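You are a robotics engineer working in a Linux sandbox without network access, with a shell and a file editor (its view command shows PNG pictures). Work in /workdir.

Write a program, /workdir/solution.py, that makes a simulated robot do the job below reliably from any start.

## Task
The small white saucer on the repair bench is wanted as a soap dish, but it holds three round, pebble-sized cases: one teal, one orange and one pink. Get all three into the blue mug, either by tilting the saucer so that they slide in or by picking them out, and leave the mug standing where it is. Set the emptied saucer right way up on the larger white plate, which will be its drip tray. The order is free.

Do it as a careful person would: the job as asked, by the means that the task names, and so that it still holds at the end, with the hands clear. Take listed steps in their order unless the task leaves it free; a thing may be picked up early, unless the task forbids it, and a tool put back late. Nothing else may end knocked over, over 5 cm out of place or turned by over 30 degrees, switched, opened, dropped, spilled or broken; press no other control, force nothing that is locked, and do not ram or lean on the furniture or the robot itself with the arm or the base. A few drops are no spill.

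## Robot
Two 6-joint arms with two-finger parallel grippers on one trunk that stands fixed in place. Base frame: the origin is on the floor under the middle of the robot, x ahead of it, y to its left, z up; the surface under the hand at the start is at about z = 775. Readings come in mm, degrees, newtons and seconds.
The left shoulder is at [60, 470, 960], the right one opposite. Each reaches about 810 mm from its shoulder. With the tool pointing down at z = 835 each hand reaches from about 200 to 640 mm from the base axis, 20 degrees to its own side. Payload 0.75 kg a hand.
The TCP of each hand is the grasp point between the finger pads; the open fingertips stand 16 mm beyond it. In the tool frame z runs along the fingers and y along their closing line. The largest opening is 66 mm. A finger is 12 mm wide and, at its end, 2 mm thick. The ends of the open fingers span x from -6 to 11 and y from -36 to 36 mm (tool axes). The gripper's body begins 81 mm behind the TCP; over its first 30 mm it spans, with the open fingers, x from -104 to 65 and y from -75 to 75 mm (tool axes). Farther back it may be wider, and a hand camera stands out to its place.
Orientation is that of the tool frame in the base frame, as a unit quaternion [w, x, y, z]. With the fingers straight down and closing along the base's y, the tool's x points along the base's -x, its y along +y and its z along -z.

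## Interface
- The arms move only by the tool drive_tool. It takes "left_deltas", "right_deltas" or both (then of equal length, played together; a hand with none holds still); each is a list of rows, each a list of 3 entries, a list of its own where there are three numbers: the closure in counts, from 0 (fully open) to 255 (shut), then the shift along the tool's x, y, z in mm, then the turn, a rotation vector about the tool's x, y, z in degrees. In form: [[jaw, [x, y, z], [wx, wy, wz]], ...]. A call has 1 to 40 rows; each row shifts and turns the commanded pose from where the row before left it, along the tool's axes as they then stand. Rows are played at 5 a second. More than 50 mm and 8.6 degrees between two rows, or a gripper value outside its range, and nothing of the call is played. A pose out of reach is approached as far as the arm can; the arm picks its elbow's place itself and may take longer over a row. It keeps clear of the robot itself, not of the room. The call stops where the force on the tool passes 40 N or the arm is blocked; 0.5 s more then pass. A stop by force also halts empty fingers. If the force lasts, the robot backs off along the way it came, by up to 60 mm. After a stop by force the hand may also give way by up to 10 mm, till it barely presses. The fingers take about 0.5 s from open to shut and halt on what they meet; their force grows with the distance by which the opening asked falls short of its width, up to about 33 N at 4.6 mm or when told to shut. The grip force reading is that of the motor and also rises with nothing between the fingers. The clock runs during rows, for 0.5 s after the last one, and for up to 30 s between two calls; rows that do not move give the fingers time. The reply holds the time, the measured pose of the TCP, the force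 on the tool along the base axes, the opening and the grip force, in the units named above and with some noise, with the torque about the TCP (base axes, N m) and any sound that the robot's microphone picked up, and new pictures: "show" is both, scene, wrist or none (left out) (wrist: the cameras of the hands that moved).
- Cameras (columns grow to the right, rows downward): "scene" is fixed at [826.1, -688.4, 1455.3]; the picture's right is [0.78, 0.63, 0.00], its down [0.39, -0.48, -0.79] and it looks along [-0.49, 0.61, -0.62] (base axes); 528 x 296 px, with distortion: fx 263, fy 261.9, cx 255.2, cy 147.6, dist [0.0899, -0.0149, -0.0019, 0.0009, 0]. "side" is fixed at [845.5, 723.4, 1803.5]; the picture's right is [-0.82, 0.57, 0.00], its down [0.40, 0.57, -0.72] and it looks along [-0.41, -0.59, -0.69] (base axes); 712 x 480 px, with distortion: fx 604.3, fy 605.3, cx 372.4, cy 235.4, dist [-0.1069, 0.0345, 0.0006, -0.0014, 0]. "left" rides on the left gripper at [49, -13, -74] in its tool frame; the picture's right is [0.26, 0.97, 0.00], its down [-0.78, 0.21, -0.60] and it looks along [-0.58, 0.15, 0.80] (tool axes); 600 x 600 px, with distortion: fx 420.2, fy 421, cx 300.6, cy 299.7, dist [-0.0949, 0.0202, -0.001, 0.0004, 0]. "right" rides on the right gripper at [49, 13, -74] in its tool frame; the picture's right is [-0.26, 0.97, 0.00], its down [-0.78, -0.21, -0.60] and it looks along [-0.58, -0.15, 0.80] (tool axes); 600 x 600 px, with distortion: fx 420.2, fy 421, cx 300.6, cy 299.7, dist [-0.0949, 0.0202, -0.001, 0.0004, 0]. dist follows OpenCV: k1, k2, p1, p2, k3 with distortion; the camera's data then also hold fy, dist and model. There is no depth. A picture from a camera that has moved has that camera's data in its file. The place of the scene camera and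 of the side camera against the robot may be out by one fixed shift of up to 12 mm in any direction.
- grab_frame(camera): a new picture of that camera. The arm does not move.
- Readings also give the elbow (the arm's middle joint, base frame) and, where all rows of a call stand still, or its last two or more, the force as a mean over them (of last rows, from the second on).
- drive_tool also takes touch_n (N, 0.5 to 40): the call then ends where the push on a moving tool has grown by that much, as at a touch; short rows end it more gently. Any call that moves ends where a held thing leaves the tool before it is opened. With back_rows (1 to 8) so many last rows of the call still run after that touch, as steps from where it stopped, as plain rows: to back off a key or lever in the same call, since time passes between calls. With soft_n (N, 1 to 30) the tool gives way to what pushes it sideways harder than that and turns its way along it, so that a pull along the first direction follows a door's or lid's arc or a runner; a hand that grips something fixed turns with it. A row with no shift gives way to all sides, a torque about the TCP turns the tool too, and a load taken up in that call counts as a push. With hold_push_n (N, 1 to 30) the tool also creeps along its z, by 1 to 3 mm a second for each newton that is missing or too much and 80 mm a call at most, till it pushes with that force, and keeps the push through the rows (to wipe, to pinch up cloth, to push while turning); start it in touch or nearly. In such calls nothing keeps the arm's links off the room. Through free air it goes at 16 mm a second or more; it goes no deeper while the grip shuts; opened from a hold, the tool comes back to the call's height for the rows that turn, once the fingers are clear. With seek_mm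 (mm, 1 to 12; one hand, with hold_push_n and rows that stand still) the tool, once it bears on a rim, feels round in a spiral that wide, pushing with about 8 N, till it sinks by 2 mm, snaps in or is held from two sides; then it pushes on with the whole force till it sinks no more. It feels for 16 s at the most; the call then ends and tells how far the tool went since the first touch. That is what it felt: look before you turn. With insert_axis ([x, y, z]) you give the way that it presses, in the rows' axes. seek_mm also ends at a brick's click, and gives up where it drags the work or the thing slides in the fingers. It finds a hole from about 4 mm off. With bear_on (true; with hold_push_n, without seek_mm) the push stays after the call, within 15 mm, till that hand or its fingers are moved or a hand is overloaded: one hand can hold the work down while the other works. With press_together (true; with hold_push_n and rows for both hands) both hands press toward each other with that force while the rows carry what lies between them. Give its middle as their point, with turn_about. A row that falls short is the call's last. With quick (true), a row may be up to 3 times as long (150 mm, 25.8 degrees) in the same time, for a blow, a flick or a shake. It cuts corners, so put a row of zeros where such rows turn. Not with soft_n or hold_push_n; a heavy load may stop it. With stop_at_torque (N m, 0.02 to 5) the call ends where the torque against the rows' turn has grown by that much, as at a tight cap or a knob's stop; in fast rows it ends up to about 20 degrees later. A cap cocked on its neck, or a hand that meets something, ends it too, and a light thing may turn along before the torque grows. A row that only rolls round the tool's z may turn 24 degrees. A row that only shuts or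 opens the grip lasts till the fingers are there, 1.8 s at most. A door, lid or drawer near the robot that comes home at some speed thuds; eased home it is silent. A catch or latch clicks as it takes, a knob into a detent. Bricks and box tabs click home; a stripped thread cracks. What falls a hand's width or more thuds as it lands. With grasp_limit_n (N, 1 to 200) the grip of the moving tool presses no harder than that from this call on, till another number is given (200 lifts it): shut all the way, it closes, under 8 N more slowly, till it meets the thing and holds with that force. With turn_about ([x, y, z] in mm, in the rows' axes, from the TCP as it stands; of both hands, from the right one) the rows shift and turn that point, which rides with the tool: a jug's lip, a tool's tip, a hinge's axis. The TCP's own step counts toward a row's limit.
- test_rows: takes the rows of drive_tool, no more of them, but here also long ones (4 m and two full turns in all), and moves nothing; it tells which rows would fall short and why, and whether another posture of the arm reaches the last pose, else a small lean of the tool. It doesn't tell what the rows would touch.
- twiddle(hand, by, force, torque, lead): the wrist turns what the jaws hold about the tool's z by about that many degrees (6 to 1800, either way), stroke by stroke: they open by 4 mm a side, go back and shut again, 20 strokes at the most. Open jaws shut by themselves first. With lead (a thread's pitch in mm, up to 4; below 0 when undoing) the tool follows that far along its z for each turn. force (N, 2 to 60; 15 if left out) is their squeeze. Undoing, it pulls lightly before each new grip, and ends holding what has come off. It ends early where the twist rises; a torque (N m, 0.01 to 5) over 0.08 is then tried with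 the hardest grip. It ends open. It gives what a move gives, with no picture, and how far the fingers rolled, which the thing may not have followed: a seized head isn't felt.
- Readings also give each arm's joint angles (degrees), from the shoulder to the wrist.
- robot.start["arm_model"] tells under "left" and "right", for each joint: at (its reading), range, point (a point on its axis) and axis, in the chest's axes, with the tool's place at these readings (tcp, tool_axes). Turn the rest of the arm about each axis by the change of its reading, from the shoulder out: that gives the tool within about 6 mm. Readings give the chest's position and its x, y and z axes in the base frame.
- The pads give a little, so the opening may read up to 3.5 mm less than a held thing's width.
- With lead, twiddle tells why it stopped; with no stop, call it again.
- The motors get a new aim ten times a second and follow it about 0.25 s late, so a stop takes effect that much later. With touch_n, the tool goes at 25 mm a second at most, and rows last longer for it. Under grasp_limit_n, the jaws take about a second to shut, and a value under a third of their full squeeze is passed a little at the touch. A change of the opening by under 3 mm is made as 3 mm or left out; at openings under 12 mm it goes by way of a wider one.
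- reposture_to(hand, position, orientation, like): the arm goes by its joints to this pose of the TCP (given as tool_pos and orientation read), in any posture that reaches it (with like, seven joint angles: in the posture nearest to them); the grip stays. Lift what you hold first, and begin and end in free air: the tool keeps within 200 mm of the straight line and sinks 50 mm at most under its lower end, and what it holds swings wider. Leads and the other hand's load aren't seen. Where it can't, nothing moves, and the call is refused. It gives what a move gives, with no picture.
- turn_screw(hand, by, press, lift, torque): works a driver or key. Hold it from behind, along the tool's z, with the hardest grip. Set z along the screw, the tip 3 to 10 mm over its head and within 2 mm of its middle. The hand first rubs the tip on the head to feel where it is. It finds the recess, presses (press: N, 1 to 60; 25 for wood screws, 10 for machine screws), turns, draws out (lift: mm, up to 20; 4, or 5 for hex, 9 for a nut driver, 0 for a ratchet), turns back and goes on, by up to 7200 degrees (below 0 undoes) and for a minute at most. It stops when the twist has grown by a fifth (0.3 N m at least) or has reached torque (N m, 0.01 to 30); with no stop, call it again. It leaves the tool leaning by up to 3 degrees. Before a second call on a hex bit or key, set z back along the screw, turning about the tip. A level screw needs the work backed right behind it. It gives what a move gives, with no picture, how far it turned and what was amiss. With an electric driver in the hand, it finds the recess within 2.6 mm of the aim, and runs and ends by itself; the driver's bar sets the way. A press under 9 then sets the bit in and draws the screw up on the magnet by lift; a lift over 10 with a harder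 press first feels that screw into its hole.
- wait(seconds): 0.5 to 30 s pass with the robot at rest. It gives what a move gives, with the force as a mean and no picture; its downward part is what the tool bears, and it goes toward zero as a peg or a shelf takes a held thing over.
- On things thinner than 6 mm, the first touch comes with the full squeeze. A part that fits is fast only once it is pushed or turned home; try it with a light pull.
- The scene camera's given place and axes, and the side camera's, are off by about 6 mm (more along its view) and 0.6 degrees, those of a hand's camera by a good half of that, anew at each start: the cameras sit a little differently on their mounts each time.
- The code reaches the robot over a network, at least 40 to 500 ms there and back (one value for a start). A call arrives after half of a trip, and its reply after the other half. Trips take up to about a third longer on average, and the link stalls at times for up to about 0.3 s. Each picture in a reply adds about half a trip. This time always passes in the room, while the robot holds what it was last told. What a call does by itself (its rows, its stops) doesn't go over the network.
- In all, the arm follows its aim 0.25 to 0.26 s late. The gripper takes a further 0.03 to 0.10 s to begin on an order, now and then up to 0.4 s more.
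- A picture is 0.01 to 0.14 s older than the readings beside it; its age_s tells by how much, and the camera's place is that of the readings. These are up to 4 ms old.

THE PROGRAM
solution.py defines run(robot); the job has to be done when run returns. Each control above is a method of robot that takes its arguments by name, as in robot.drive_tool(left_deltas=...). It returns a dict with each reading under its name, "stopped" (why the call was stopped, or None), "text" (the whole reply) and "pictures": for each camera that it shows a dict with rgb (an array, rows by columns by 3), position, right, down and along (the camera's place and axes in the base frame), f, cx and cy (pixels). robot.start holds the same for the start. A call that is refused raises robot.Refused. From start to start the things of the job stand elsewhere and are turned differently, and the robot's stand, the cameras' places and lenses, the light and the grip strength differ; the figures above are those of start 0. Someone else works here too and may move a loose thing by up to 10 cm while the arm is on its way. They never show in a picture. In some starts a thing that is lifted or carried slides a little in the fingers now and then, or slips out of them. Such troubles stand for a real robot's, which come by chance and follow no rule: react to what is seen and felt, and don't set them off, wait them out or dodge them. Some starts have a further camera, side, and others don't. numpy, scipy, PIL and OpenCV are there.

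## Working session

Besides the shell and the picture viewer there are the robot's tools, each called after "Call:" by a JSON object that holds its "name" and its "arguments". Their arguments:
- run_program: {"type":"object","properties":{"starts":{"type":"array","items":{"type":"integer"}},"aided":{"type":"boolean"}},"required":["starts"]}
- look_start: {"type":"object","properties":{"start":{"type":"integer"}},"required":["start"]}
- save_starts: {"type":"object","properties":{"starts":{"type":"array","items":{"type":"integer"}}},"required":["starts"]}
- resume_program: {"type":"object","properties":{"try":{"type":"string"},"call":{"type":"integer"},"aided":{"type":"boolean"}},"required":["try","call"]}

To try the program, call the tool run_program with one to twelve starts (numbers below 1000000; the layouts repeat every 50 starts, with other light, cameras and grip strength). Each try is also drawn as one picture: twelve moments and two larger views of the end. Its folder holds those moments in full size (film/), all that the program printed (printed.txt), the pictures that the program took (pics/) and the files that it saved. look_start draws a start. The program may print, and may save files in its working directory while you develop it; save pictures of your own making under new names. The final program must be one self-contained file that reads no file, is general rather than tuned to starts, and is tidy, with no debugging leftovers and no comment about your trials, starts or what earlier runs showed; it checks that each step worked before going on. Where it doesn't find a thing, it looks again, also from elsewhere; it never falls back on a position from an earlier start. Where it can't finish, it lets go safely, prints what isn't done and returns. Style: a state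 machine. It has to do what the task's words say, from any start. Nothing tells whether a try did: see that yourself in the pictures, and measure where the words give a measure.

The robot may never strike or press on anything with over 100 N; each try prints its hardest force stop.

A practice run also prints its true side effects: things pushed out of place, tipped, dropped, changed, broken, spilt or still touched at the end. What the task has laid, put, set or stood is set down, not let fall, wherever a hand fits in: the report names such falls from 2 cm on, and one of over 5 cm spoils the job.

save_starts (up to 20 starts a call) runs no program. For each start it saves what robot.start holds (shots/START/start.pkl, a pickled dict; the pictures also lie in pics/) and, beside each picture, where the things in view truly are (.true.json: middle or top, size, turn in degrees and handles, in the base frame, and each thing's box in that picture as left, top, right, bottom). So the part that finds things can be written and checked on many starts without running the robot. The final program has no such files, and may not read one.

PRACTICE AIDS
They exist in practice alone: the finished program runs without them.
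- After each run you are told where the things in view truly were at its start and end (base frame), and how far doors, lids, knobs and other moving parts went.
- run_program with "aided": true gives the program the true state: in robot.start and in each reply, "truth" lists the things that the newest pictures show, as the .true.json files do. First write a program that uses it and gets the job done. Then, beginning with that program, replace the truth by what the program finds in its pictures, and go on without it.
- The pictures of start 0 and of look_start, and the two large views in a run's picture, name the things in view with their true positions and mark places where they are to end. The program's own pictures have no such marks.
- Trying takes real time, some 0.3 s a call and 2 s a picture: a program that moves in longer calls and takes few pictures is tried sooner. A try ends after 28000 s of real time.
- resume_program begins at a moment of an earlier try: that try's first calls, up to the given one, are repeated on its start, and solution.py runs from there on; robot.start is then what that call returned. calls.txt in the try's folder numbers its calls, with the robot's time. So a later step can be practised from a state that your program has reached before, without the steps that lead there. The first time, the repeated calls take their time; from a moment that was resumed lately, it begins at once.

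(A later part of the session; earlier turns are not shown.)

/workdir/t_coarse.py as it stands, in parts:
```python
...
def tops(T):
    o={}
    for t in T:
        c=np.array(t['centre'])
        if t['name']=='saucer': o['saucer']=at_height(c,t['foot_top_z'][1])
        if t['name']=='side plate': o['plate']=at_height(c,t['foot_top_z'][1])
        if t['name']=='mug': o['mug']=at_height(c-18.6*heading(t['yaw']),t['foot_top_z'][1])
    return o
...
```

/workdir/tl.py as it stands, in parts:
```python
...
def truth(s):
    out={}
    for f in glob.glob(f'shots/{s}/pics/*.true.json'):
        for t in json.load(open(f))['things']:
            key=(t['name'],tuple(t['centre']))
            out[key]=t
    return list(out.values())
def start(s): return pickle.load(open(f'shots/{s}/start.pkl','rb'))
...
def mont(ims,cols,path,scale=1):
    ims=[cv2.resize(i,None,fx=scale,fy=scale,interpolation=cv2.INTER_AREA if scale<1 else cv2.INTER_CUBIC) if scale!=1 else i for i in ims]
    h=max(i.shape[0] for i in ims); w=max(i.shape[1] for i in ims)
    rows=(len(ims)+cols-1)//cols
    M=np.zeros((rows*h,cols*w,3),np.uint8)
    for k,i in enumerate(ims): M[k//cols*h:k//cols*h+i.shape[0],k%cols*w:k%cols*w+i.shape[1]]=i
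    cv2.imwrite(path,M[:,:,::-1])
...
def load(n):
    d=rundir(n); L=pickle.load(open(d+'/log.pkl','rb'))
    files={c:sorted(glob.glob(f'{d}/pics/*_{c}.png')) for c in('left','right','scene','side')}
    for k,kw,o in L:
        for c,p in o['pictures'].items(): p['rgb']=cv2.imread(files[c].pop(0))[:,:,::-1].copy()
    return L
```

```bash
cd /workdir && cat src/d_job.py src/z_dev.py build.sh tl.py tiles.py replay.py t_coarse.py
```

```text
# ---------------------------------------------------------------- the job

class Job:
    """The state machine. Each state does one step, checks it, and returns the next state."""

    def __init__(self, robot):
        self.robot, self.scene = robot, Scene()
        self.arms = [Arm(robot, "left"), Arm(robot, "right")]
        self.grasp = None

    def use(self, arm):
        for other in self.arms:
            if other is not arm:
                other.park()
        return arm

    def track(self, arm, view, name):
        """Find a rim near where it was, in a picture of the arm's camera. Returns whether it is there."""
        known = self.scene.rims[name]
        rim = self.scene.find_rim(view, name, [known.top[2]], known)
        if rim:
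            self.scene.rims[name] = arm.level(view, rim)
        return rim is not None

    def inspect(self):
        arm = self.use(self.arms[0])
        arm.opening = WIDEST
        arm.travel(arm.viewpoint(self.scene.rims["saucer"].top))
        view = arm.look()
        if not self.track(arm, view, "saucer"):
            raise Setback("the saucer is not where it was")
        found = {name: self.scene.find_case(view, name) for name in CASES if name not in self.scene.in_mug}
        self.scene.cases = {name: case for name, case in found.items() if case}
        return self.pick if self.scene.cases else self.take_saucer

    def pick(self):
        grasp = self.grasp = plan_next_pick(self.arms, self.scene)
        arm, name = self.use(grasp.arm), grasp.name

        def goal():
            return arm.bringing(TIPS, grasp_point(self.scene.cases[name], grasp.axes), grasp.axes)

        arm.opening = grasp.opening
        arm.travel(goal().backed(100.0))
        for distance in (35.0, None):
            view = arm.look()
            self.track(arm, view, "saucer")
            case = self.scene.find_case(view, name)
            if not case or apart(case.top, self.scene.cases[name].top) > 45:
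                raise Setback(f"the {name} case is not where it was")
            self.scene.cases[name] = case
            if distance:
                arm.glide(goal().backed(distance))
        print("left over", arm.arrive(goal().position))
        view = arm.look()
        case = self.scene.find_case(view, name)
        print("at grasp", case and arm.true().local(middle(case)), arm.true().local(middle(self.scene.cases[name])))
        arm.grip(0.0)
        arm.travel(arm.aim.backed(20.0).moved(80.0 * UP), step=20.0)
        del self.scene.cases[name]
        if not 15 < arm.width < 40:
            raise Setback(f"the {name} case is not in the fingers")
        return self.deposit if plan_drop(arm, self.scene) is not None else self.put_aside

    def put_aside(self):
        arm = self.grasp.arm
        place, axes = plan_aside(self.arms, self.scene, arm, self.grasp.axes)
        goal = arm.bringing(TIPS, place + 10.0 * UP, axes)
        arm.travel(goal.moved(22.0 * UP), step=25.0)
        arm.look()
        arm.drive(arm.line(-36.0 * UP, 3.0), touch_n=5.0)
        arm.grip(48.0)
        arm.look()
        arm.shift(60.0 * UP, 20.0)
        self.aside = place
        return self.inspect

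    def deposit(self):
        arm, name = self.grasp.arm, self.grasp.name
        axes = plan_drop(arm, self.scene)

        def goal():
            return arm.bringing(TIPS, self.scene.rims["mug"].top, axes).backed(-15.0)

        arm.travel(goal().backed(100.0), step=25.0)
        for distance in (45.0, None):
            view = arm.look()
            view.hidden |= grown(view.coloured(CASE_HUES[name]), 4)
            if not self.track(arm, view, "mug"):
                raise Setback("the mug is not where it was")
            if distance:
                arm.glide(goal().backed(distance))
        print("left over", arm.arrive(goal().position))
        arm.look()
        arm.grip(arm.width + 7.0)
        arm.shift(-90.0 * axes[:, 2], 25.0)
        arm.opening = WIDEST
        view = arm.look()
        self.track(arm, view, "mug")
        print("in mug", self.scene.seen_in_mug(view, name))
        self.scene.in_mug.add(name)
        return self.inspect

    def take_saucer(self):
        arm = self.use(self.arms[1])
        arm.opening = WIDEST
        for name in ("plate", "saucer"):
            arm.travel(arm.viewpoint(self.scene.rims[name].top, 260))
            if not self.track(arm, arm.look(), name):
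                raise Setback(f"the {name} is not where it was")
        saucer = replace(self.scene.rims["saucer"], axis=UP)
        axes = wanted = plan_pinch(arm, self.scene, saucer, range(28, 60, 3), 32.0)

        def goal():
            return arm.bringing(TIPS, rim_point(replace(self.scene.rims["saucer"], axis=UP), axes), axes)

        arm.opening = 32.0
        arm.travel(goal().backed(100.0))
        for distance in (42.0, None):
            if not self.track(arm, arm.look(), "saucer"):
                raise Setback("the saucer is not where it was")
            if distance:
                axes = arm.unskewed(wanted)
                arm.glide(goal().backed(distance))
        print("left over", arm.arrive(goal().position))
        self.track(arm, arm.look(), "saucer")
        arm.grip(0.0)
        self.held = self.scene.rims["saucer"]
        self.held = Fit(arm.true().local(self.held.top), self.held.axis @ arm.true().axes)
        self.see_held(arm)
        arm.shift(70.0 * UP, 12.0)
        self.see_held(arm)
        return self.set_saucer

    def see_held(self, arm):
        view, hand = arm.look(), arm.true()
        near = Fit(hand.place(self.held.top), hand.axes @ self.held.axis)
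        fit = self.scene.find_rim(view, "saucer", [near.top[2]], near, 15.0, 10.0)
        if fit:
            self.held = Fit(hand.local(fit.top), fit.axis @ hand.axes)
        print("held", self.held.top, self.held.axis * 57.3)
        return view

    def set_saucer(self):
        arm = self.arms[1]
        plate = self.scene.rims["plate"]
        axes = arm.unskewed(plan_pinch(arm, self.scene, Fit(plate.top + 9.0 * UP, UP), range(28, 60, 2), 14.0))

        def goal():
            foot = self.held.top + revolve(((36.0, -20.0),)) @ turn(swing(UP, self.held.axis)).T
            pose = arm.bringing(foot.mean(axis=0), self.scene.rims["plate"].top, axes)
            return pose.moved(-UP * (arm.true(pose).place(foot)[:, 2].min() - self.scene.rims["plate"].top[2] + 13.0))

        arm.travel(goal().moved(70.0 * UP), step=15.0, height=arm.aim.position[2])
        for distance in (25.0, None):
            view = self.see_held(arm)
            hand = arm.true()
            view.hidden |= grown(view.cover(body_points(SAUCER, hand.place(self.held.top), hand.axes @ self.held.axis)), 4)
            self.track(arm, view, "plate")
            if distance:
                arm.glide(goal().moved(distance * UP), 10.0)
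        print("left over", arm.arrive(goal().position, 4.0))
        self.see_held(arm)
        arm.grip(14.0)
        self.see_held(arm)
        hand = arm.true()
        drop = hand.place(TIPS + [0, -7 * np.sign(arm.mount.position[1]), 0])[2] - (self.scene.rims["plate"].top[2] - 2.0)
        print("drop", drop)
        arm.shift(-max(drop, 0) * UP, 4.0)
        self.see_held(arm)
        back = -unit(at_height(axes[:, 2], 0.0))
        arm.shift(30.0 * back + 12.0 * UP, 5.0)
        arm.look()
        arm.shift(20.0 * back + 50.0 * UP, 15.0)
        arm.opening = WIDEST
        arm.travel(arm.viewpoint(plate.top, 260))
        view = arm.look()
        self.track(arm, view, "plate")
        arm.park()
        self.robot.grab_frame(camera="scene")
        self.robot.grab_frame(camera="side")

    def run(self):
        state = self.survey
        while state:
            print("STATE", state.__name__)
            state = state()


def run(robot):
    Job(robot).run()


# ================= development only =================
import pickle, time, traceback
np.set_printoptions(precision=1, suppress=True, linewidth=200)
USE_TRUTH = True
FIRST = 'take_saucer'
_LOG, _VIEWS = [], []
class _Spy:
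    def __init__(s, r):
        s.r = r; s.start = dict(r.start); s.Refused = r.Refused; s.start['pictures'] = dict(s.start['pictures'])
        if 'scene' not in s.start['pictures']:
            for c in ('left', 'right', 'scene', 'side'):
                if c not in s.start['pictures']:
                    o = r.grab_frame(camera=c); s.start['pictures'].update(o['pictures']); s.start['truth'] = s.start.get('truth', []) + o.get('truth', [])
        _LOG.append(('start', {}, s.start))
    def __getattr__(s, n):
        def f(**kw):
            out = getattr(s.r, n)(**kw); _LOG.append((n, kw, out))
            if n == 'drive_tool':
                h = 'left' if 'left_deltas' in kw else 'right'
                print(f"   [{len(_LOG)-1}] t={out['time']:.1f} {h[0]} n={len(kw[h+'_deltas'])} p", np.array(out[h+'_tool_pos']), 'q', np.array(out[h+'_joint angles'])[[0,1,3,4,5,6]].round().astype(int),
                      'F', np.array(out[h+'_force']).round().astype(int), 'w', out[h+'_width'], out[h+'_finger_force'], out['stopped'] or '', 'PIC' if out['pictures'] else '')
                if out['stopped'] or 'reach' in out['text'] or 'sound' in out['text'] or 'heard' in out['text']: print('   TEXT', [l for l in out['text'].split('\n') if not l.startswith(('left_','right_','chest','time'))])
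            return out
        return f
_init = View.__init__
def _vinit(self, picture):
    _init(self, picture); self.raw = picture['rgb']; self.marks = []; self.n = len(_LOG) - 1; _VIEWS.append(self)
View.__init__ = _vinit
def _marked(fn, shapes):
    def f(self, view, name, *a, **k):
        t = time.process_time(); fit = fn(self, view, name, *a, **k)
        if fit:
            view.marks.append(view.project(outline(view, body_points(shapes[name], fit.top, fit.axis), 60)[0]))
            print(f'      {name}', fit.top, 'tilt', swing(UP, fit.axis)[:2], f'm {fit.matched:.2f} s {fit.seen:.2f} sd', np.sqrt(np.diag(fit.covariance)), f'{time.process_time()-t:.1f}s')
        else: print(f'      {name} NOT FOUND {time.process_time()-t:.1f}s')
        return fit
    return f
_fr = Scene.find_rim; Scene.find_rim = _marked(lambda self, *a, **k: _fr(*a, **k), RIMS); Scene.find_case = _marked(Scene.find_case, CASES)
_level = Arm.level
def _lv(self, view, rim):
    out = _level(self, view, rim); print('      ->', out.top, 'skew', self.skew, 'mount', self.mount.position); return out
Arm.level = _lv
_plan = plan_next_pick
def plan_next_pick(arms, scene):
    t = time.process_time(); g = _plan(arms, scene)
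    if g.arm: print('      PLAN', g.name, g.arm.side, round(g.score, 2), 'posture', g.arm.posture(Pose(scene.cases[g.name].top, g.axes)), f'{time.process_time()-t:.1f}s')
    return g
def _truth_survey(self):
    for t in self.robot.start['truth']:
        c = np.array(t['centre'])
        if t['name'] == 'saucer': self.scene.rims['saucer'] = Fit(at_height(c, t['foot_top_z'][1]), UP)
        if t['name'] == 'side plate': self.scene.rims['plate'] = Fit(at_height(c, t['foot_top_z'][1]), UP)
        if t['name'] == 'mug': self.scene.rims['mug'] = Fit(at_height(c - 18.6 * heading(t['yaw']), t['foot_top_z'][1]), UP)
    return getattr(self, FIRST)
if USE_TRUTH: Job.survey = _truth_survey
_run = run
def run(robot):
    try: _run(_Spy(robot))
    except Exception: traceback.print_exc(file=__import__('sys').stdout)
    finally:
        if type(robot).__name__ != 'R': pickle.dump([(n, kw, dict(o, pictures={c: {k: v for k, v in q.items() if k != 'rgb'} for c, q in o.get('pictures', {}).items()})) for n, kw, o in _LOG], open('log.pkl', 'wb'))
        tiles = []
        for v in _VIEWS[2:]:
            im = np.ascontiguousarray(v.raw.copy())
            cv2.drawContours(im, cv2.findContours(v.hidden, cv2.RETR_LIST, cv2.CHAIN_APPROX_SIMPLE)[0], -1, (255, 255, 0), 1)
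            for m in v.marks:
                for q in m: cv2.circle(im, (int(round(q[0])), int(round(q[1]))), 2, (255, 0, 0), -1)
            cv2.putText(im, str(v.n), (5, 30), 0, 1, (0, 255, 0), 2)
            k = 600 / max(im.shape[:2]); im = cv2.resize(im, None, fx=k, fy=k); T = np.zeros((600, 600, 3), np.uint8); T[:im.shape[0], :im.shape[1]] = im[:600, :600]; tiles.append(T)
        pickle.dump([(v.n, cv2.imencode('.jpg', t, [1, 85])[1]) for v, t in zip(_VIEWS[2:], tiles)], open('tiles.pkl', 'wb'))
#!/bin/bash
# build.sh [final]
cd /workdir
if [ "$1" = final ]; then cat src/[a-y]_*.py > solution.py; else cat src/[a-z]_*.py > solution.py; fi
python3 -m py_compile solution.py && wc -l solution.py
import pickle, json, glob, numpy as np, os
def truth(s):
    out={}
    for f in glob.glob(f'shots/{s}/pics/*.true.json'):
        for t in json.load(open(f))['things']:
            key=(t['name'],tuple(t['centre']))
            out[key]=t
    return list(out.values())
def start(s): return pickle.load(open(f'shots/{s}/start.pkl','rb'))
import cv2
def mont(ims,cols,path,scale=1):
    ims=[cv2.resize(i,None,fx=scale,fy=scale,interpolation=cv2.INTER_AREA if scale<1 else cv2.INTER_CUBIC) if scale!=1 else i for i in ims]
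    h=max(i.shape[0] for i in ims); w=max(i.shape[1] for i in ims)
    rows=(len(ims)+cols-1)//cols
    M=np.zeros((rows*h,cols*w,3),np.uint8)
    for k,i in enumerate(ims): M[k//cols*h:k//cols*h+i.shape[0],k%cols*w:k%cols*w+i.shape[1]]=i
    cv2.imwrite(path,M[:,:,::-1])
def label(im,t):
    im=np.ascontiguousarray(im.copy()); cv2.putText(im,str(t),(5,22),0,0.7,(255,255,0),2); return im
def rundir(n): return sorted(glob.glob(f'/workdir/runs/{int(n):03d}_*'))[0]
def load(n):
    d=rundir(n); L=pickle.load(open(d+'/log.pkl','rb'))
    files={c:sorted(glob.glob(f'{d}/pics/*_{c}.png')) for c in('left','right','scene','side')}
    for k,kw,o in L:
        for c,p in o['pictures'].items(): p['rgb']=cv2.imread(files[c].pop(0))[:,:,::-1].copy()
    return L
import sys,pickle,cv2,glob
from tl import mont
d=sys.argv[1]; d=d if '/' in d or d=='.' else sorted(glob.glob(f'runs/{int(d):03d}_*'))[0]
T=pickle.load(open(d+'/tiles.pkl','rb'))
lo,hi=(int(sys.argv[2]),int(sys.argv[3])) if len(sys.argv)>3 else (0,9999)
ims=[cv2.imdecode(j,1) for n,j in T if lo<=n<=hi]
cols=int(sys.argv[4]) if len(sys.argv)>4 else (3 if len(ims)<=6 else 4 if len(ims)<=12 else 6)
mont(ims,cols,'v/a.png',min(1,1500/(600*cols))); print([n for n,j in T])
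import sys,pickle,glob,runpy,os
from tl import load
L=load(sys.argv[1])
class R:
    replay=True
    class Refused(Exception): pass
    def __init__(s): s.start=L[0][2]; s.i=0
    def drive_tool(s,**kw):
        h='left_deltas' if 'left_deltas' in kw else 'right_deltas'
        if kw.get('show'):
            s.i+=1
            while not (L[s.i][0]=='drive_tool' and L[s.i][1].get('show')): s.i+=1
            return L[s.i][2]
        if s.i+1<len(L) and L[s.i+1][0]=='drive_tool' and not L[s.i+1][1].get('show'): s.i+=1
        j=s.i
        while L[j][0]=='grab_frame': j-=1
        return dict(L[j][2],pictures={})
    def grab_frame(s,camera):
        s.i+=1
        while not (L[s.i][0]=='grab_frame' and L[s.i][1]['camera']==camera): s.i+=1
        return L[s.i][2]
os.chdir('/workdir/v'); runpy.run_path('/workdir/solution.py')['run'](R())
import sys,time; sys.path.insert(0,'src')
from a_vision import *
from tl import *
np.set_printoptions(precision=1,suppress=True,linewidth=200)
def tops(T):
    o={}
    for t in T:
        c=np.array(t['centre'])
        if t['name']=='saucer': o['saucer']=at_height(c,t['foot_top_z'][1])
        if t['name']=='side plate': o['plate']=at_height(c,t['foot_top_z'][1])
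        if t['name']=='mug': o['mug']=at_height(c-18.6*heading(t['yaw']),t['foot_top_z'][1])
    return o
if __name__=='__main__':
  for s in range(30):
    st=start(s); T=tops(truth(s))
    for c in sys.argv[1:]:
        v=View(st['pictures'][c]); line=f'{s:2d} {c:5s}'
        for n,sh in(('saucer',SAUCER),('plate',PLATE),('mug',MUG)):
            fs=[fit_shape(v,sh,g,slack=10) for g in ring_candidates(v,sh,T[n][2])]
            good=[f for f in fs if apart(f.top,T[n])<35]; bad=[f for f in fs if apart(f.top,T[n])>=35]
            line+=f' | {n[0]} '
            if good: f=max(good,key=lambda f:f.matched*f.seen); line+=f'{f.matched:.2f} {f.seen:.2f} {f.top-T[n]}'
            else: line+='MISS'
            if bad: f=max(bad,key=lambda f:f.matched*f.seen); line+=f' (bad {f.matched*f.seen:.2f} dz{f.top[2]-T[n][2]:.0f})'
        print(line)
```

View /workdir/start0/pics/000_side.png

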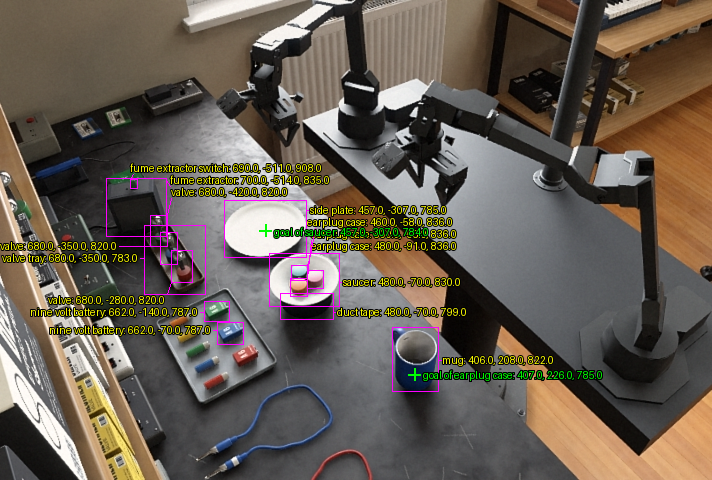

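View /workdir/start0/pics/000_scene.png

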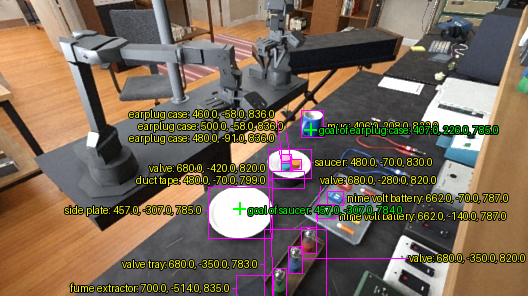

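```bash
cd /workdir && cat runs/012*/printed.txt | cut -c1-220; ls runs; python3 - <<'E'
from tl import *
from t_coarse import tops
import numpy as np
np.set_printoptions(precision=0,suppress=True)
for s in range(30):
    st=start(s); T=tops(truth(s))
    print(s, list(st['pictures']), {k:v for k,v in T.items()}, np.array(st['left_tool_pos']), np.array(st['right_tool_pos']))
E
```

```text
STATE _truth_survey
STATE take_saucer
   [1] t=187.6 l n=17 p [ 304.2  406.9 1077.6] q [ 14 -20 107   1  93  -1] F [13 -5  6] w 66.0 0.0  
   [2] t=190.7 r n=10 p [ 435.1 -293.1  973.5] q [ 25  26  72   1 102   3] F [-17  -9  -5] w 66.0 0.0  
   [3] t=191.9 r n=2 p [ 435.2 -292.9  973.7] q [ 25  26  72   1 102   3] F [-17  -8  -4] w 66.0 0.0  PIC
      plate [ 463.5 -285.3  795. ] tilt [ 5.9 -0.5] m 1.00 s 0.86 sd [0.5 0.6 1.1 0.9 0.9] 0.1s
      -> [ 462.3 -302.4  794.9] skew [-4.8  2.7] mount [ 46.7   9.9 -67.2]
   [4] t=196.0 r n=9 p [ 409.3 -107.  1004.3] q [46 32 55  0 95  3] F [-15 -17  -7] w 66.0 0.1  
   [5] t=197.2 r n=2 p [ 409.5 -106.8 1004.5] q [46 32 55  0 95  3] F [-14 -15  -6] w 66.0 0.1  PIC
      saucer [481.1 -56.1 844.7] tilt [ 2.2 -2.5] m 1.00 s 0.92 sd [0.6 0.4 1.3 0.5 0.5] 0.0s
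      -> [474.8 -61.7 840.4] skew [-4.   5.4] mount [ 46.7  10.  -67.2]
   [6] t=203.2 r n=16 p [ 418.3 -213.   893.1] q [ 17  16 129 104  46 -51] F [3 2 6] w 32.0 0.0  
   [7] t=204.4 r n=2 p [ 418.3 -213.5  891.9] q [ 17  16 129 104  46 -51] F [1 2 6] w 32.0 0.2  PIC
      saucer [490.7 -98.1 819.9] tilt [-5.7  2.1] m 1.00 s 0.93 sd [0.6 0.7 0.7 0.2 0.2] 0.2s
      -> [493.2 -91.9 833.9] skew [2.  0.1] mount [ 46.7  10.  -67.2]
   [8] t=206.7 r n=5 p [ 452.7 -197.3  853.7] q [ 18  26 121 106  44 -54] F [-11  -6   7] w 32.0 0.0  
   [9] t=207.9 r n=2 p [ 453.  -197.1  853.8] q [ 18  26 121 106  44 -54] F [-9 -6  6] w 32.0 0.0  PIC
      saucer [492.  -88.3 833.1] tilt [-0.2  0.1] m 1.00 s 0.61 sd [1.3 1.  0.7 0.2 0.3] 0.0s
      -> [492.  -88.3 833.5] skew [ 2.1 -0.1] mount [ 46.7  10.  -67.2]
   [10] t=211.1 r n=10 p [ 469.8 -155.8  830.9] q [ 24  33 113 110  41 -54] F [-10  -7   6] w 32.0 0.1  
left over [-0.9 -0.8  1.6]
   [11] t=212.3 r n=2 p [ 469.9 -155.5  830.9] q [ 24  33 113 110  41 -54] F [-8 -6  6] w 32.0 0.1  PIC
      saucer [488.7 -87.3 833.8] tilt [-0.3  0.6] m 1.00 s 0.56 sd [1.  0.5 0.4 0.2 0.3] 0.0s
      -> [488.6 -87.3 834.3] skew [ 2.  -0.7] mount [ 46.7  10.  -67.2]
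   [12] t=214.6 r n=5 p [ 470.5 -154.1  832.5] q [ 24  33 113 111  41 -55] F [-4 -4  4] w 2.3 33.0  
   [13] t=215.8 r n=2 p [ 470.5 -154.   832.5] q [ 24  33 113 111  41 -55] F [-3 -3  4] w 2.3 33.2  PIC
      saucer [489.1 -86.6 834.5] tilt [ 0.2 -0. ] m 1.00 s 0.36 sd [2.5 3.8 2.  0.8 0.6] 0.0s
held [ 5.7 33.9 60.9] [ -0.8  50.8 -26.6]
   [14] t=218.3 r n=7 p [ 466.9 -156.2  881. ] q [ 24  25 113  98  38 -39] F [  8   4 -12] w 1.6 32.4  
   [15] t=219.6 r n=2 p [ 466.9 -156.3  881.3] q [ 24  25 113  98  38 -39] F [  8   3 -12] w 1.6 33.1  PIC
      saucer [487.9 -86.7 871.3] tilt [-7.3  5.2] m 1.00 s 0.39 sd [2.9 4.9 2.9 0.8 0.6] 0.3s
held [ 3.8 27.1 68.1] [ -1.6  53.5 -20.5]
STATE set_saucer
   [16] t=224.8 r n=19 p [ 418.6 -354.1  890.5] q [  0   3 141  97  36 -43] F [10  0 -4] w 1.6 32.9  
   [17] t=226.0 r n=2 p [ 418.4 -354.2  890.4] q [  0   3 141  97  36 -43] F [10  0 -5] w 1.6 32.7  PIC
      saucer [ 462.6 -298.2  872.3] tilt [-11.   12.1] m 0.95 s 0.38 sd [4.8 3.7 3.9 0.5 0.9] 0.1s
held [ 4.7 27.6 68.1] [ -1.6  53.8 -19.7]
      plate NOT FOUND 0.3s
   [18] t=228.6 r n=6 p [ 420.9 -355.   853.1] q [  0  11 142 110  38 -60] F [2 1 6] w 1.6 32.9  
   [19] t=229.9 r n=2 p [ 420.7 -355.   852.8] q [  0  11 142 110  38 -60] F [2 1 5] w 1.6 32.8  PIC
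      saucer [ 463.4 -302.4  836.9] tilt [-10.9  11. ] m 0.98 s 0.37 sd [5.  4.  4.  0.6 0.9] 0.0s
held [ 3.9 26.6 64.2] [ -1.8  53.7 -19.8]
      plate NOT FOUND 0.3s
   [20] t=232.9 r n=8 p [ 419.6 -351.   826.3] q [  1  17 142 118  40 -68] F [-7 -1  6] w 1.6 32.9  
   [21] t=234.1 r n=2 p [ 422.5 -350.5  827. ] q [  1  17 142 118  40 -68] F [-10  -1   5] w 1.6 32.9  
left over [ 1.  -0.6 -0.3]
   [22] t=235.4 r n=2 p [ 422.9 -350.5  827. ] q [  1  17 142 118  40 -68] F [-10  -2   5] w 1.6 33.6  PIC
      saucer [ 467.8 -296.2  808.9] tilt [-10.7  11.1] m 1.00 s 0.39 sd [4.5 3.6 3.7 0.5 0.9] 0.0s
held [ 3.6 26.8 67.5] [ -1.5  53.6 -20.2]
   [23] t=237.7 r n=5 p [ 423.7 -350.5  827.2] q [  1  17 141 118  40 -68] F [-5  0  3] w 13.8 0.3  
   [24] t=238.9 r n=2 p [ 423.8 -350.4  827.2] q [  1  17 141 118  40 -68] F [-5 -1  5] w 13.8 0.9  PIC
      saucer [ 526.  -272.7  824.8] tilt [2.4 8.2] m 0.77 s 0.51 sd [11.6  9.2  4.   0.5  0.8] 0.3s
held [-23.3  71.9 103.9] [ -8.4  48.  -30.1]
drop 19.225045242894453
   [25] t=241.5 r n=6 p [ 422.3 -350.7  807. ] q [  1  22 141 121  42 -73] F [-9  1  8] w 13.8 0.3  
   [26] t=242.8 r n=2 p [ 422.7 -350.8  807.2] q [  1  22 141 121  42 -73] F [-8  0  7] w 13.8 1.0  PIC
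      saucer [ 511.1 -283.7  817. ] tilt [1.  7.7] m 0.75 s 0.48 sd [13.2 11.   3.9  0.5  0.8] 0.4s
held [-20.9  72.   82.5] [ -7.   48.4 -29.8]
   [27] t=245.8 r n=8 p [ 404.5 -371.8  812.7] q [ -4  19 145 116  43 -73] F [ 10   2 -13] w 13.8 0.1  
   [28] t=247.0 r n=2 p [ 404.3 -371.8  812.8] q [ -4  19 145 116  43 -73] F [  9   1 -13] w 13.8 0.1  PIC
   [29] t=249.1 r n=5 p [ 391.4 -386.4  864.8] q [ -8   6 147 100  42 -56] F [ 12   0 -11] w 13.8 0.1  
   [30] t=253.4 r n=17 p [ 439.6 -288.7  971.9] q [ 25  28  70   1 103   3] F [-18  -9  -4] w 65.8 0.1  
   [31] t=254.6 r n=2 p [ 439.7 -288.6  972. ] q [ 25  28  70   1 103   3] F [-16  -9  -5] w 65.8 0.1  PIC
      plate [ 463.2 -281.7  794.8] tilt [6.9 0. ] m 0.86 s 0.87 sd [0.7 0.6 1.3 0.9 1.2] 0.5s
      -> [ 463.3 -300.8  795.1] skew [-4.6  2.3] mount [ 46.7  10.  -67.2]
   [32] t=258.2 r n=10 p [ 299.2 -404.4 1077.7] q [ 15 -21 108   0  94   0] F [11  4  5] w 65.8 0.0  
003_start2
004_start0
005_start0
006_start10
007_start0
008_start0
009_start0
010_start0
011_start0
012_start0
0 ['scene', 'right', 'left', 'side'] {'mug': array([407., 227., 870.]), 'saucer': array([480., -70., 840.]), 'plate': array([ 457., -307.,  795.])} [ 279.   81. 1090.] [ 396. -280. 1056.]
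1 ['scene', 'right', 'left', 'side'] {'mug': array([441., 216., 870.]), 'saucer': array([530., -20., 840.]), 'plate': array([ 447., -278.,  795.])} [ 320.  152. 1056.] [ 363. -208. 1057.]
2 ['scene', 'right', 'left', 'side'] {'mug': array([397., 141., 870.]), 'saucer': array([480., -20., 840.]), 'plate': array([ 420., -235.,  795.])} [ 270.  108. 1076.] [ 316. -160. 1057.]
3 ['scene', 'right', 'left', 'side'] {'mug': array([468., 271., 870.]), 'saucer': array([480.,  30., 840.]), 'plate': array([ 483., -170.,  795.])} [ 313.  166. 1109.] [ 328. -132. 1056.]
4 ['scene', 'right', 'left', 'side'] {'mug': array([364., 205., 870.]), 'saucer': array([480.,  30., 840.]), 'plate': array([ 440., -169.,  795.])} [ 307.  178. 1081.] [ 276.  -86. 1056.]
5 ['scene', 'right', 'left', 'side'] {'mug': array([551., 267., 870.]), 'saucer': array([530., -20., 840.]), 'plate': array([ 433., -195.,  795.])} [ 323.  146. 1055.] [ 326. -718. 1044.]
6 ['scene', 'right', 'left', 'side'] {'mug': array([458., 254., 870.]), 'saucer': array([480.,  30., 840.]), 'plate': array([ 496., -196.,  795.])} [ 354.  223. 1056.] [ 270. -108. 1091.]
7 ['scene', 'right', 'left', 'side'] {'mug': array([437., 246., 870.]), 'saucer': array([530., -20., 840.]), 'plate': array([ 450., -281.,  795.])} [ 260.  129. 1097.] [ 318. -155. 1057.]
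8 ['scene', 'right', 'left', 'side'] {'mug': array([452., 161., 870.]), 'saucer': array([480., -70., 840.]), 'plate': array([ 501., -330.,  795.])} [ 282.   69. 1078.] [ 395. -279. 1056.]
9 ['scene', 'right', 'left', 'side'] {'mug': array([503., 237., 870.]), 'saucer': array([480.,  30., 840.]), 'plate': array([ 483., -213.,  795.])} [ 364.  207. 1056.] [ 275.  -92. 1056.]
10 ['scene', 'right', 'left', 'side'] {'mug': array([479., 106., 870.]), 'saucer': array([480., -70., 840.]), 'plate': array([ 401., -301.,  795.])} [ 283.   64. 1056.] [ 289. -204. 1122.]
11 ['scene', 'right', 'left', 'side'] {'mug': array([366., 169., 870.]), 'saucer': array([480., -20., 840.]), 'plate': array([ 415., -243.,  795.])} [ 334.  120. 1055.] [ 269. -109. 1113.]
12 ['scene', 'right', 'left', 'side'] {'mug': array([459., 191., 870.]), 'saucer': array([530., -20., 840.]), 'plate': array([ 486., -258.,  795.])} [ 279.   81. 1055.] [ 314. -164. 1085.]
13 ['scene', 'right', 'left', 'side'] {'mug': array([480., 255., 870.]), 'saucer': array([480.,  30., 840.]), 'plate': array([ 397., -199.,  795.])} [ 310.  172. 1057.] [ 265. -118. 1116.]
14 ['scene', 'right', 'left', 'side'] {'mug': array([432., 181., 870.]), 'saucer': array([480.,  30., 840.]), 'plate': array([ 404., -193.,  795.])} [ 311.  170. 1116.] [ 278.  -84. 1056.]
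15 ['scene', 'right', 'left', 'side'] {'mug': array([511.,  73., 870.]), 'saucer': array([530., -70., 840.]), 'plate': array([ 468., -286.,  795.])} [ 281.   72. 1056.] [ 314. -164. 1056.]
16 ['scene', 'right', 'left', 'side'] {'mug': array([398., 215., 870.]), 'saucer': array([480., -20., 840.]), 'plate': array([ 460., -271.,  795.])} [ 279.   80. 1055.] [ 320. -152. 1057.]
17 ['scene', 'right', 'left', 'side'] {'mug': array([414., 161., 870.]), 'saucer': array([480., -70., 840.]), 'plate': array([ 406., -288.,  795.])} [ 274.   96. 1090.] [ 335. -251. 1099.]
18 ['scene', 'right', 'left', 'side'] {'mug': array([515., 251., 870.]), 'saucer': array([480.,  30., 840.]), 'plate': array([ 429., -191.,  795.])} [ 353.  224. 1056.] [ 264. -119. 1082.]
19 ['scene', 'right', 'left', 'side'] {'mug': array([477., 212., 870.]), 'saucer': array([480., -20., 840.]), 'plate': array([ 460., -284.,  795.])} [ 280.   74. 1056.] [ 329. -132. 1056.]
20 ['scene', 'right', 'left', 'side'] {'mug': array([444., 179., 870.]), 'saucer': array([480.,  30., 840.]), 'plate': array([ 434., -225.,  795.])} [ 269.  110. 1092.] [ 277.  -86. 1092.]
21 ['scene', 'right', 'left', 'side'] {'mug': array([488.,  98., 870.]), 'saucer': array([480., -70., 840.]), 'plate': array([ 456., -328.,  795.])} [ 285.   54. 1081.] [ 304. -182. 1078.]
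22 ['scene', 'right', 'left', 'side'] {'mug': array([376., 104., 870.]), 'saucer': array([480., -70., 840.]), 'plate': array([ 437., -315.,  795.])} [ 283.   60. 1055.] [ 313. -165. 1056.]
23 ['scene', 'right', 'left', 'side'] {'mug': array([506., 220., 870.]), 'saucer': array([530., -20., 840.]), 'plate': array([ 492., -240.,  795.])} [ 320.  151. 1056.] [ 313. -166. 1057.]
24 ['scene', 'right', 'left', 'side'] {'mug': array([475., 218., 870.]), 'saucer': array([480., -70., 840.]), 'plate': array([ 425., -318.,  795.])} [ 285.   52. 1055.] [ 294. -198. 1142.]
25 ['scene', 'right', 'left', 'side'] {'mug': array([389., 266., 870.]), 'saucer': array([480., -20., 840.]), 'plate': array([ 425., -266.,  795.])} [ 266.  117. 1098.] [ 333. -120. 1055.]
26 ['scene', 'right', 'left', 'side'] {'mug': array([370., 275., 870.]), 'saucer': array([480., -20., 840.]), 'plate': array([ 428., -240.,  795.])} [ 278.   83. 1056.] [ 311. -168. 1057.]
27 ['scene', 'right', 'left', 'side'] {'mug': array([578., 191., 870.]), 'saucer': array([530.,  30., 840.]), 'plate': array([ 493., -201.,  795.])} [ 321.  150. 1056.] [ 274.  -96. 1080.]
28 ['scene', 'right', 'left', 'side'] {'mug': array([427., 125., 870.]), 'saucer': array([530., -70., 840.]), 'plate': array([ 464., -287.,  795.])} [ 284.   59. 1054.] [ 291. -201. 1136.]
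29 ['scene', 'right', 'left', 'side'] {'mug': array([359., 184., 870.]), 'saucer': array([480.,  30., 840.]), 'plate': array([ 462., -217.,  795.])} [ 319.  155. 1056.] [ 265. -118. 1103.]
```

```bash
cd /workdir && python3 - <<'E'
from tl import *
import numpy as np
np.set_printoptions(precision=0,suppress=True)
for s in range(30):
    st=start(s)
    print(s, *[(c,np.array(st['pictures'][c]['position']), st['pictures'][c]['rgb'].shape[:2], round(st['pictures'][c]['f'])) for c in ('scene','side')])
L=load(12)
ims=[o['pictures'][c]['rgb'] for n,kw,o in L[-5:] for c in o['pictures']]
mont(ims,3,'v/a.png')
E
```

```text
0 ('scene', array([ 826., -688., 1455.]), (296, 528), 263) ('side', array([ 846.,  723., 1804.]), (480, 712), 604)
1 ('scene', array([ 752.,  421., 1624.]), (296, 528), 392) ('side', array([ 881., -418., 1624.]), (480, 712), 465)
2 ('scene', array([ 292., -781., 1452.]), (296, 528), 311) ('side', array([ 733.,  231., 1662.]), (480, 712), 604)
3 ('scene', array([ 318.,  760., 1395.]), (296, 528), 392) ('side', array([ 510., -887., 1764.]), (480, 712), 604)
4 ('scene', array([ 755.,  379., 1598.]), (296, 528), 392) ('side', array([ 570., -604., 1549.]), (480, 712), 441)
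5 ('scene', array([ 976.,  432., 2001.]), (296, 528), 392) ('side', array([ -33., -659., 1736.]), (480, 712), 604)
6 ('scene', array([ 438., -667., 1504.]), (296, 528), 279) ('side', array([ 619.,  606., 1534.]), (480, 712), 604)
7 ('scene', array([ 757., -443., 1692.]), (296, 528), 276) ('side', array([ 687.,  571., 1563.]), (480, 712), 604)
8 ('scene', array([ 263.,  622., 1477.]), (296, 528), 363) ('side', array([ 715., -546., 1696.]), (480, 712), 422)
9 ('scene', array([ 381., -614., 1582.]), (296, 528), 279) ('side', array([ 418.,  688., 1448.]), (480, 712), 600)
10 ('scene', array([ 661., -479., 1659.]), (296, 528), 307) ('side', array([ 579.,  317., 1659.]), (480, 712), 576)
11 ('scene', array([ 825.,  484., 1389.]), (296, 528), 392) ('side', array([ 750., -438., 1622.]), (480, 712), 419)
12 ('scene', array([ 800.,  339., 1664.]), (296, 528), 392) ('side', array([ 967., -599., 1935.]), (480, 712), 561)
13 ('scene', array([ 741.,  392., 1632.]), (296, 528), 371) ('side', array([ 580., -525., 1632.]), (480, 712), 422)
14 ('scene', array([ 225., -990., 1653.]), (296, 528), 392) ('side', array([ 795., -607., 1379.]), (480, 712), 455)
15 ('scene', array([ 634., -797., 1438.]), (296, 528), 279) ('side', array([ 721.,  484., 1438.]), (480, 712), 604)
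16 ('scene', array([ 714.,  563., 1483.]), (296, 528), 392) ('side', array([ 809., -631., 1482.]), (480, 712), 425)
17 ('scene', array([ 868.,  403., 1430.]), (296, 528), 392) ('side', array([ 632., -779., 1429.]), (480, 712), 430)
18 ('scene', array([ 692.,  514., 1586.]), (296, 528), 383) ('side', array([ 502., -563., 1586.]), (480, 712), 428)
19 ('scene', array([ 354.,  896., 1728.]), (296, 528), 392) ('side', array([ 434., -769., 1517.]), (480, 712), 426)
20 ('scene', array([ 856., -417., 1572.]), (296, 528), 299) ('side', array([ 227., -640., 1573.]), (480, 712), 491)
21 ('scene', array([ 401., -719., 1629.]), (296, 528), 274) ('side', array([ 624.,  391., 1629.]), (480, 712), 604)
22 ('scene', array([ 870., -515., 1582.]), (296, 528), 261) ('side', array([ 510.,  490., 1582.]), (480, 712), 592)
23 ('scene', array([ 879.,  493., 1521.]), (296, 528), 392) ('side', array([ 892., -418., 1632.]), (480, 712), 460)
24 ('scene', array([ 959., -540., 1980.]), (296, 528), 367) ('side', array([ 827.,  179., 1702.]), (480, 712), 604)
25 ('scene', array([ 669.,  704., 1425.]), (296, 528), 392) ('side', array([ 900., -601., 1425.]), (480, 712), 440)
26 ('scene', array([ 832.,  218., 1689.]), (296, 528), 392) ('side', array([ 297.,  674., 1538.]), (480, 712), 554)
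27 ('scene', array([ 760.,  560., 1455.]), (296, 528), 392) ('side', array([ 890., -594., 1403.]), (480, 712), 455)
28 ('scene', array([ 510., -794., 1503.]), (296, 528), 272) ('side', array([ 534.,  531., 1502.]), (480, 712), 604)
29 ('scene', array([ 798., -358., 1626.]), (296, 528), 266) ('side', array([ 775.,  246., 1667.]), (480, 712), 604)
```

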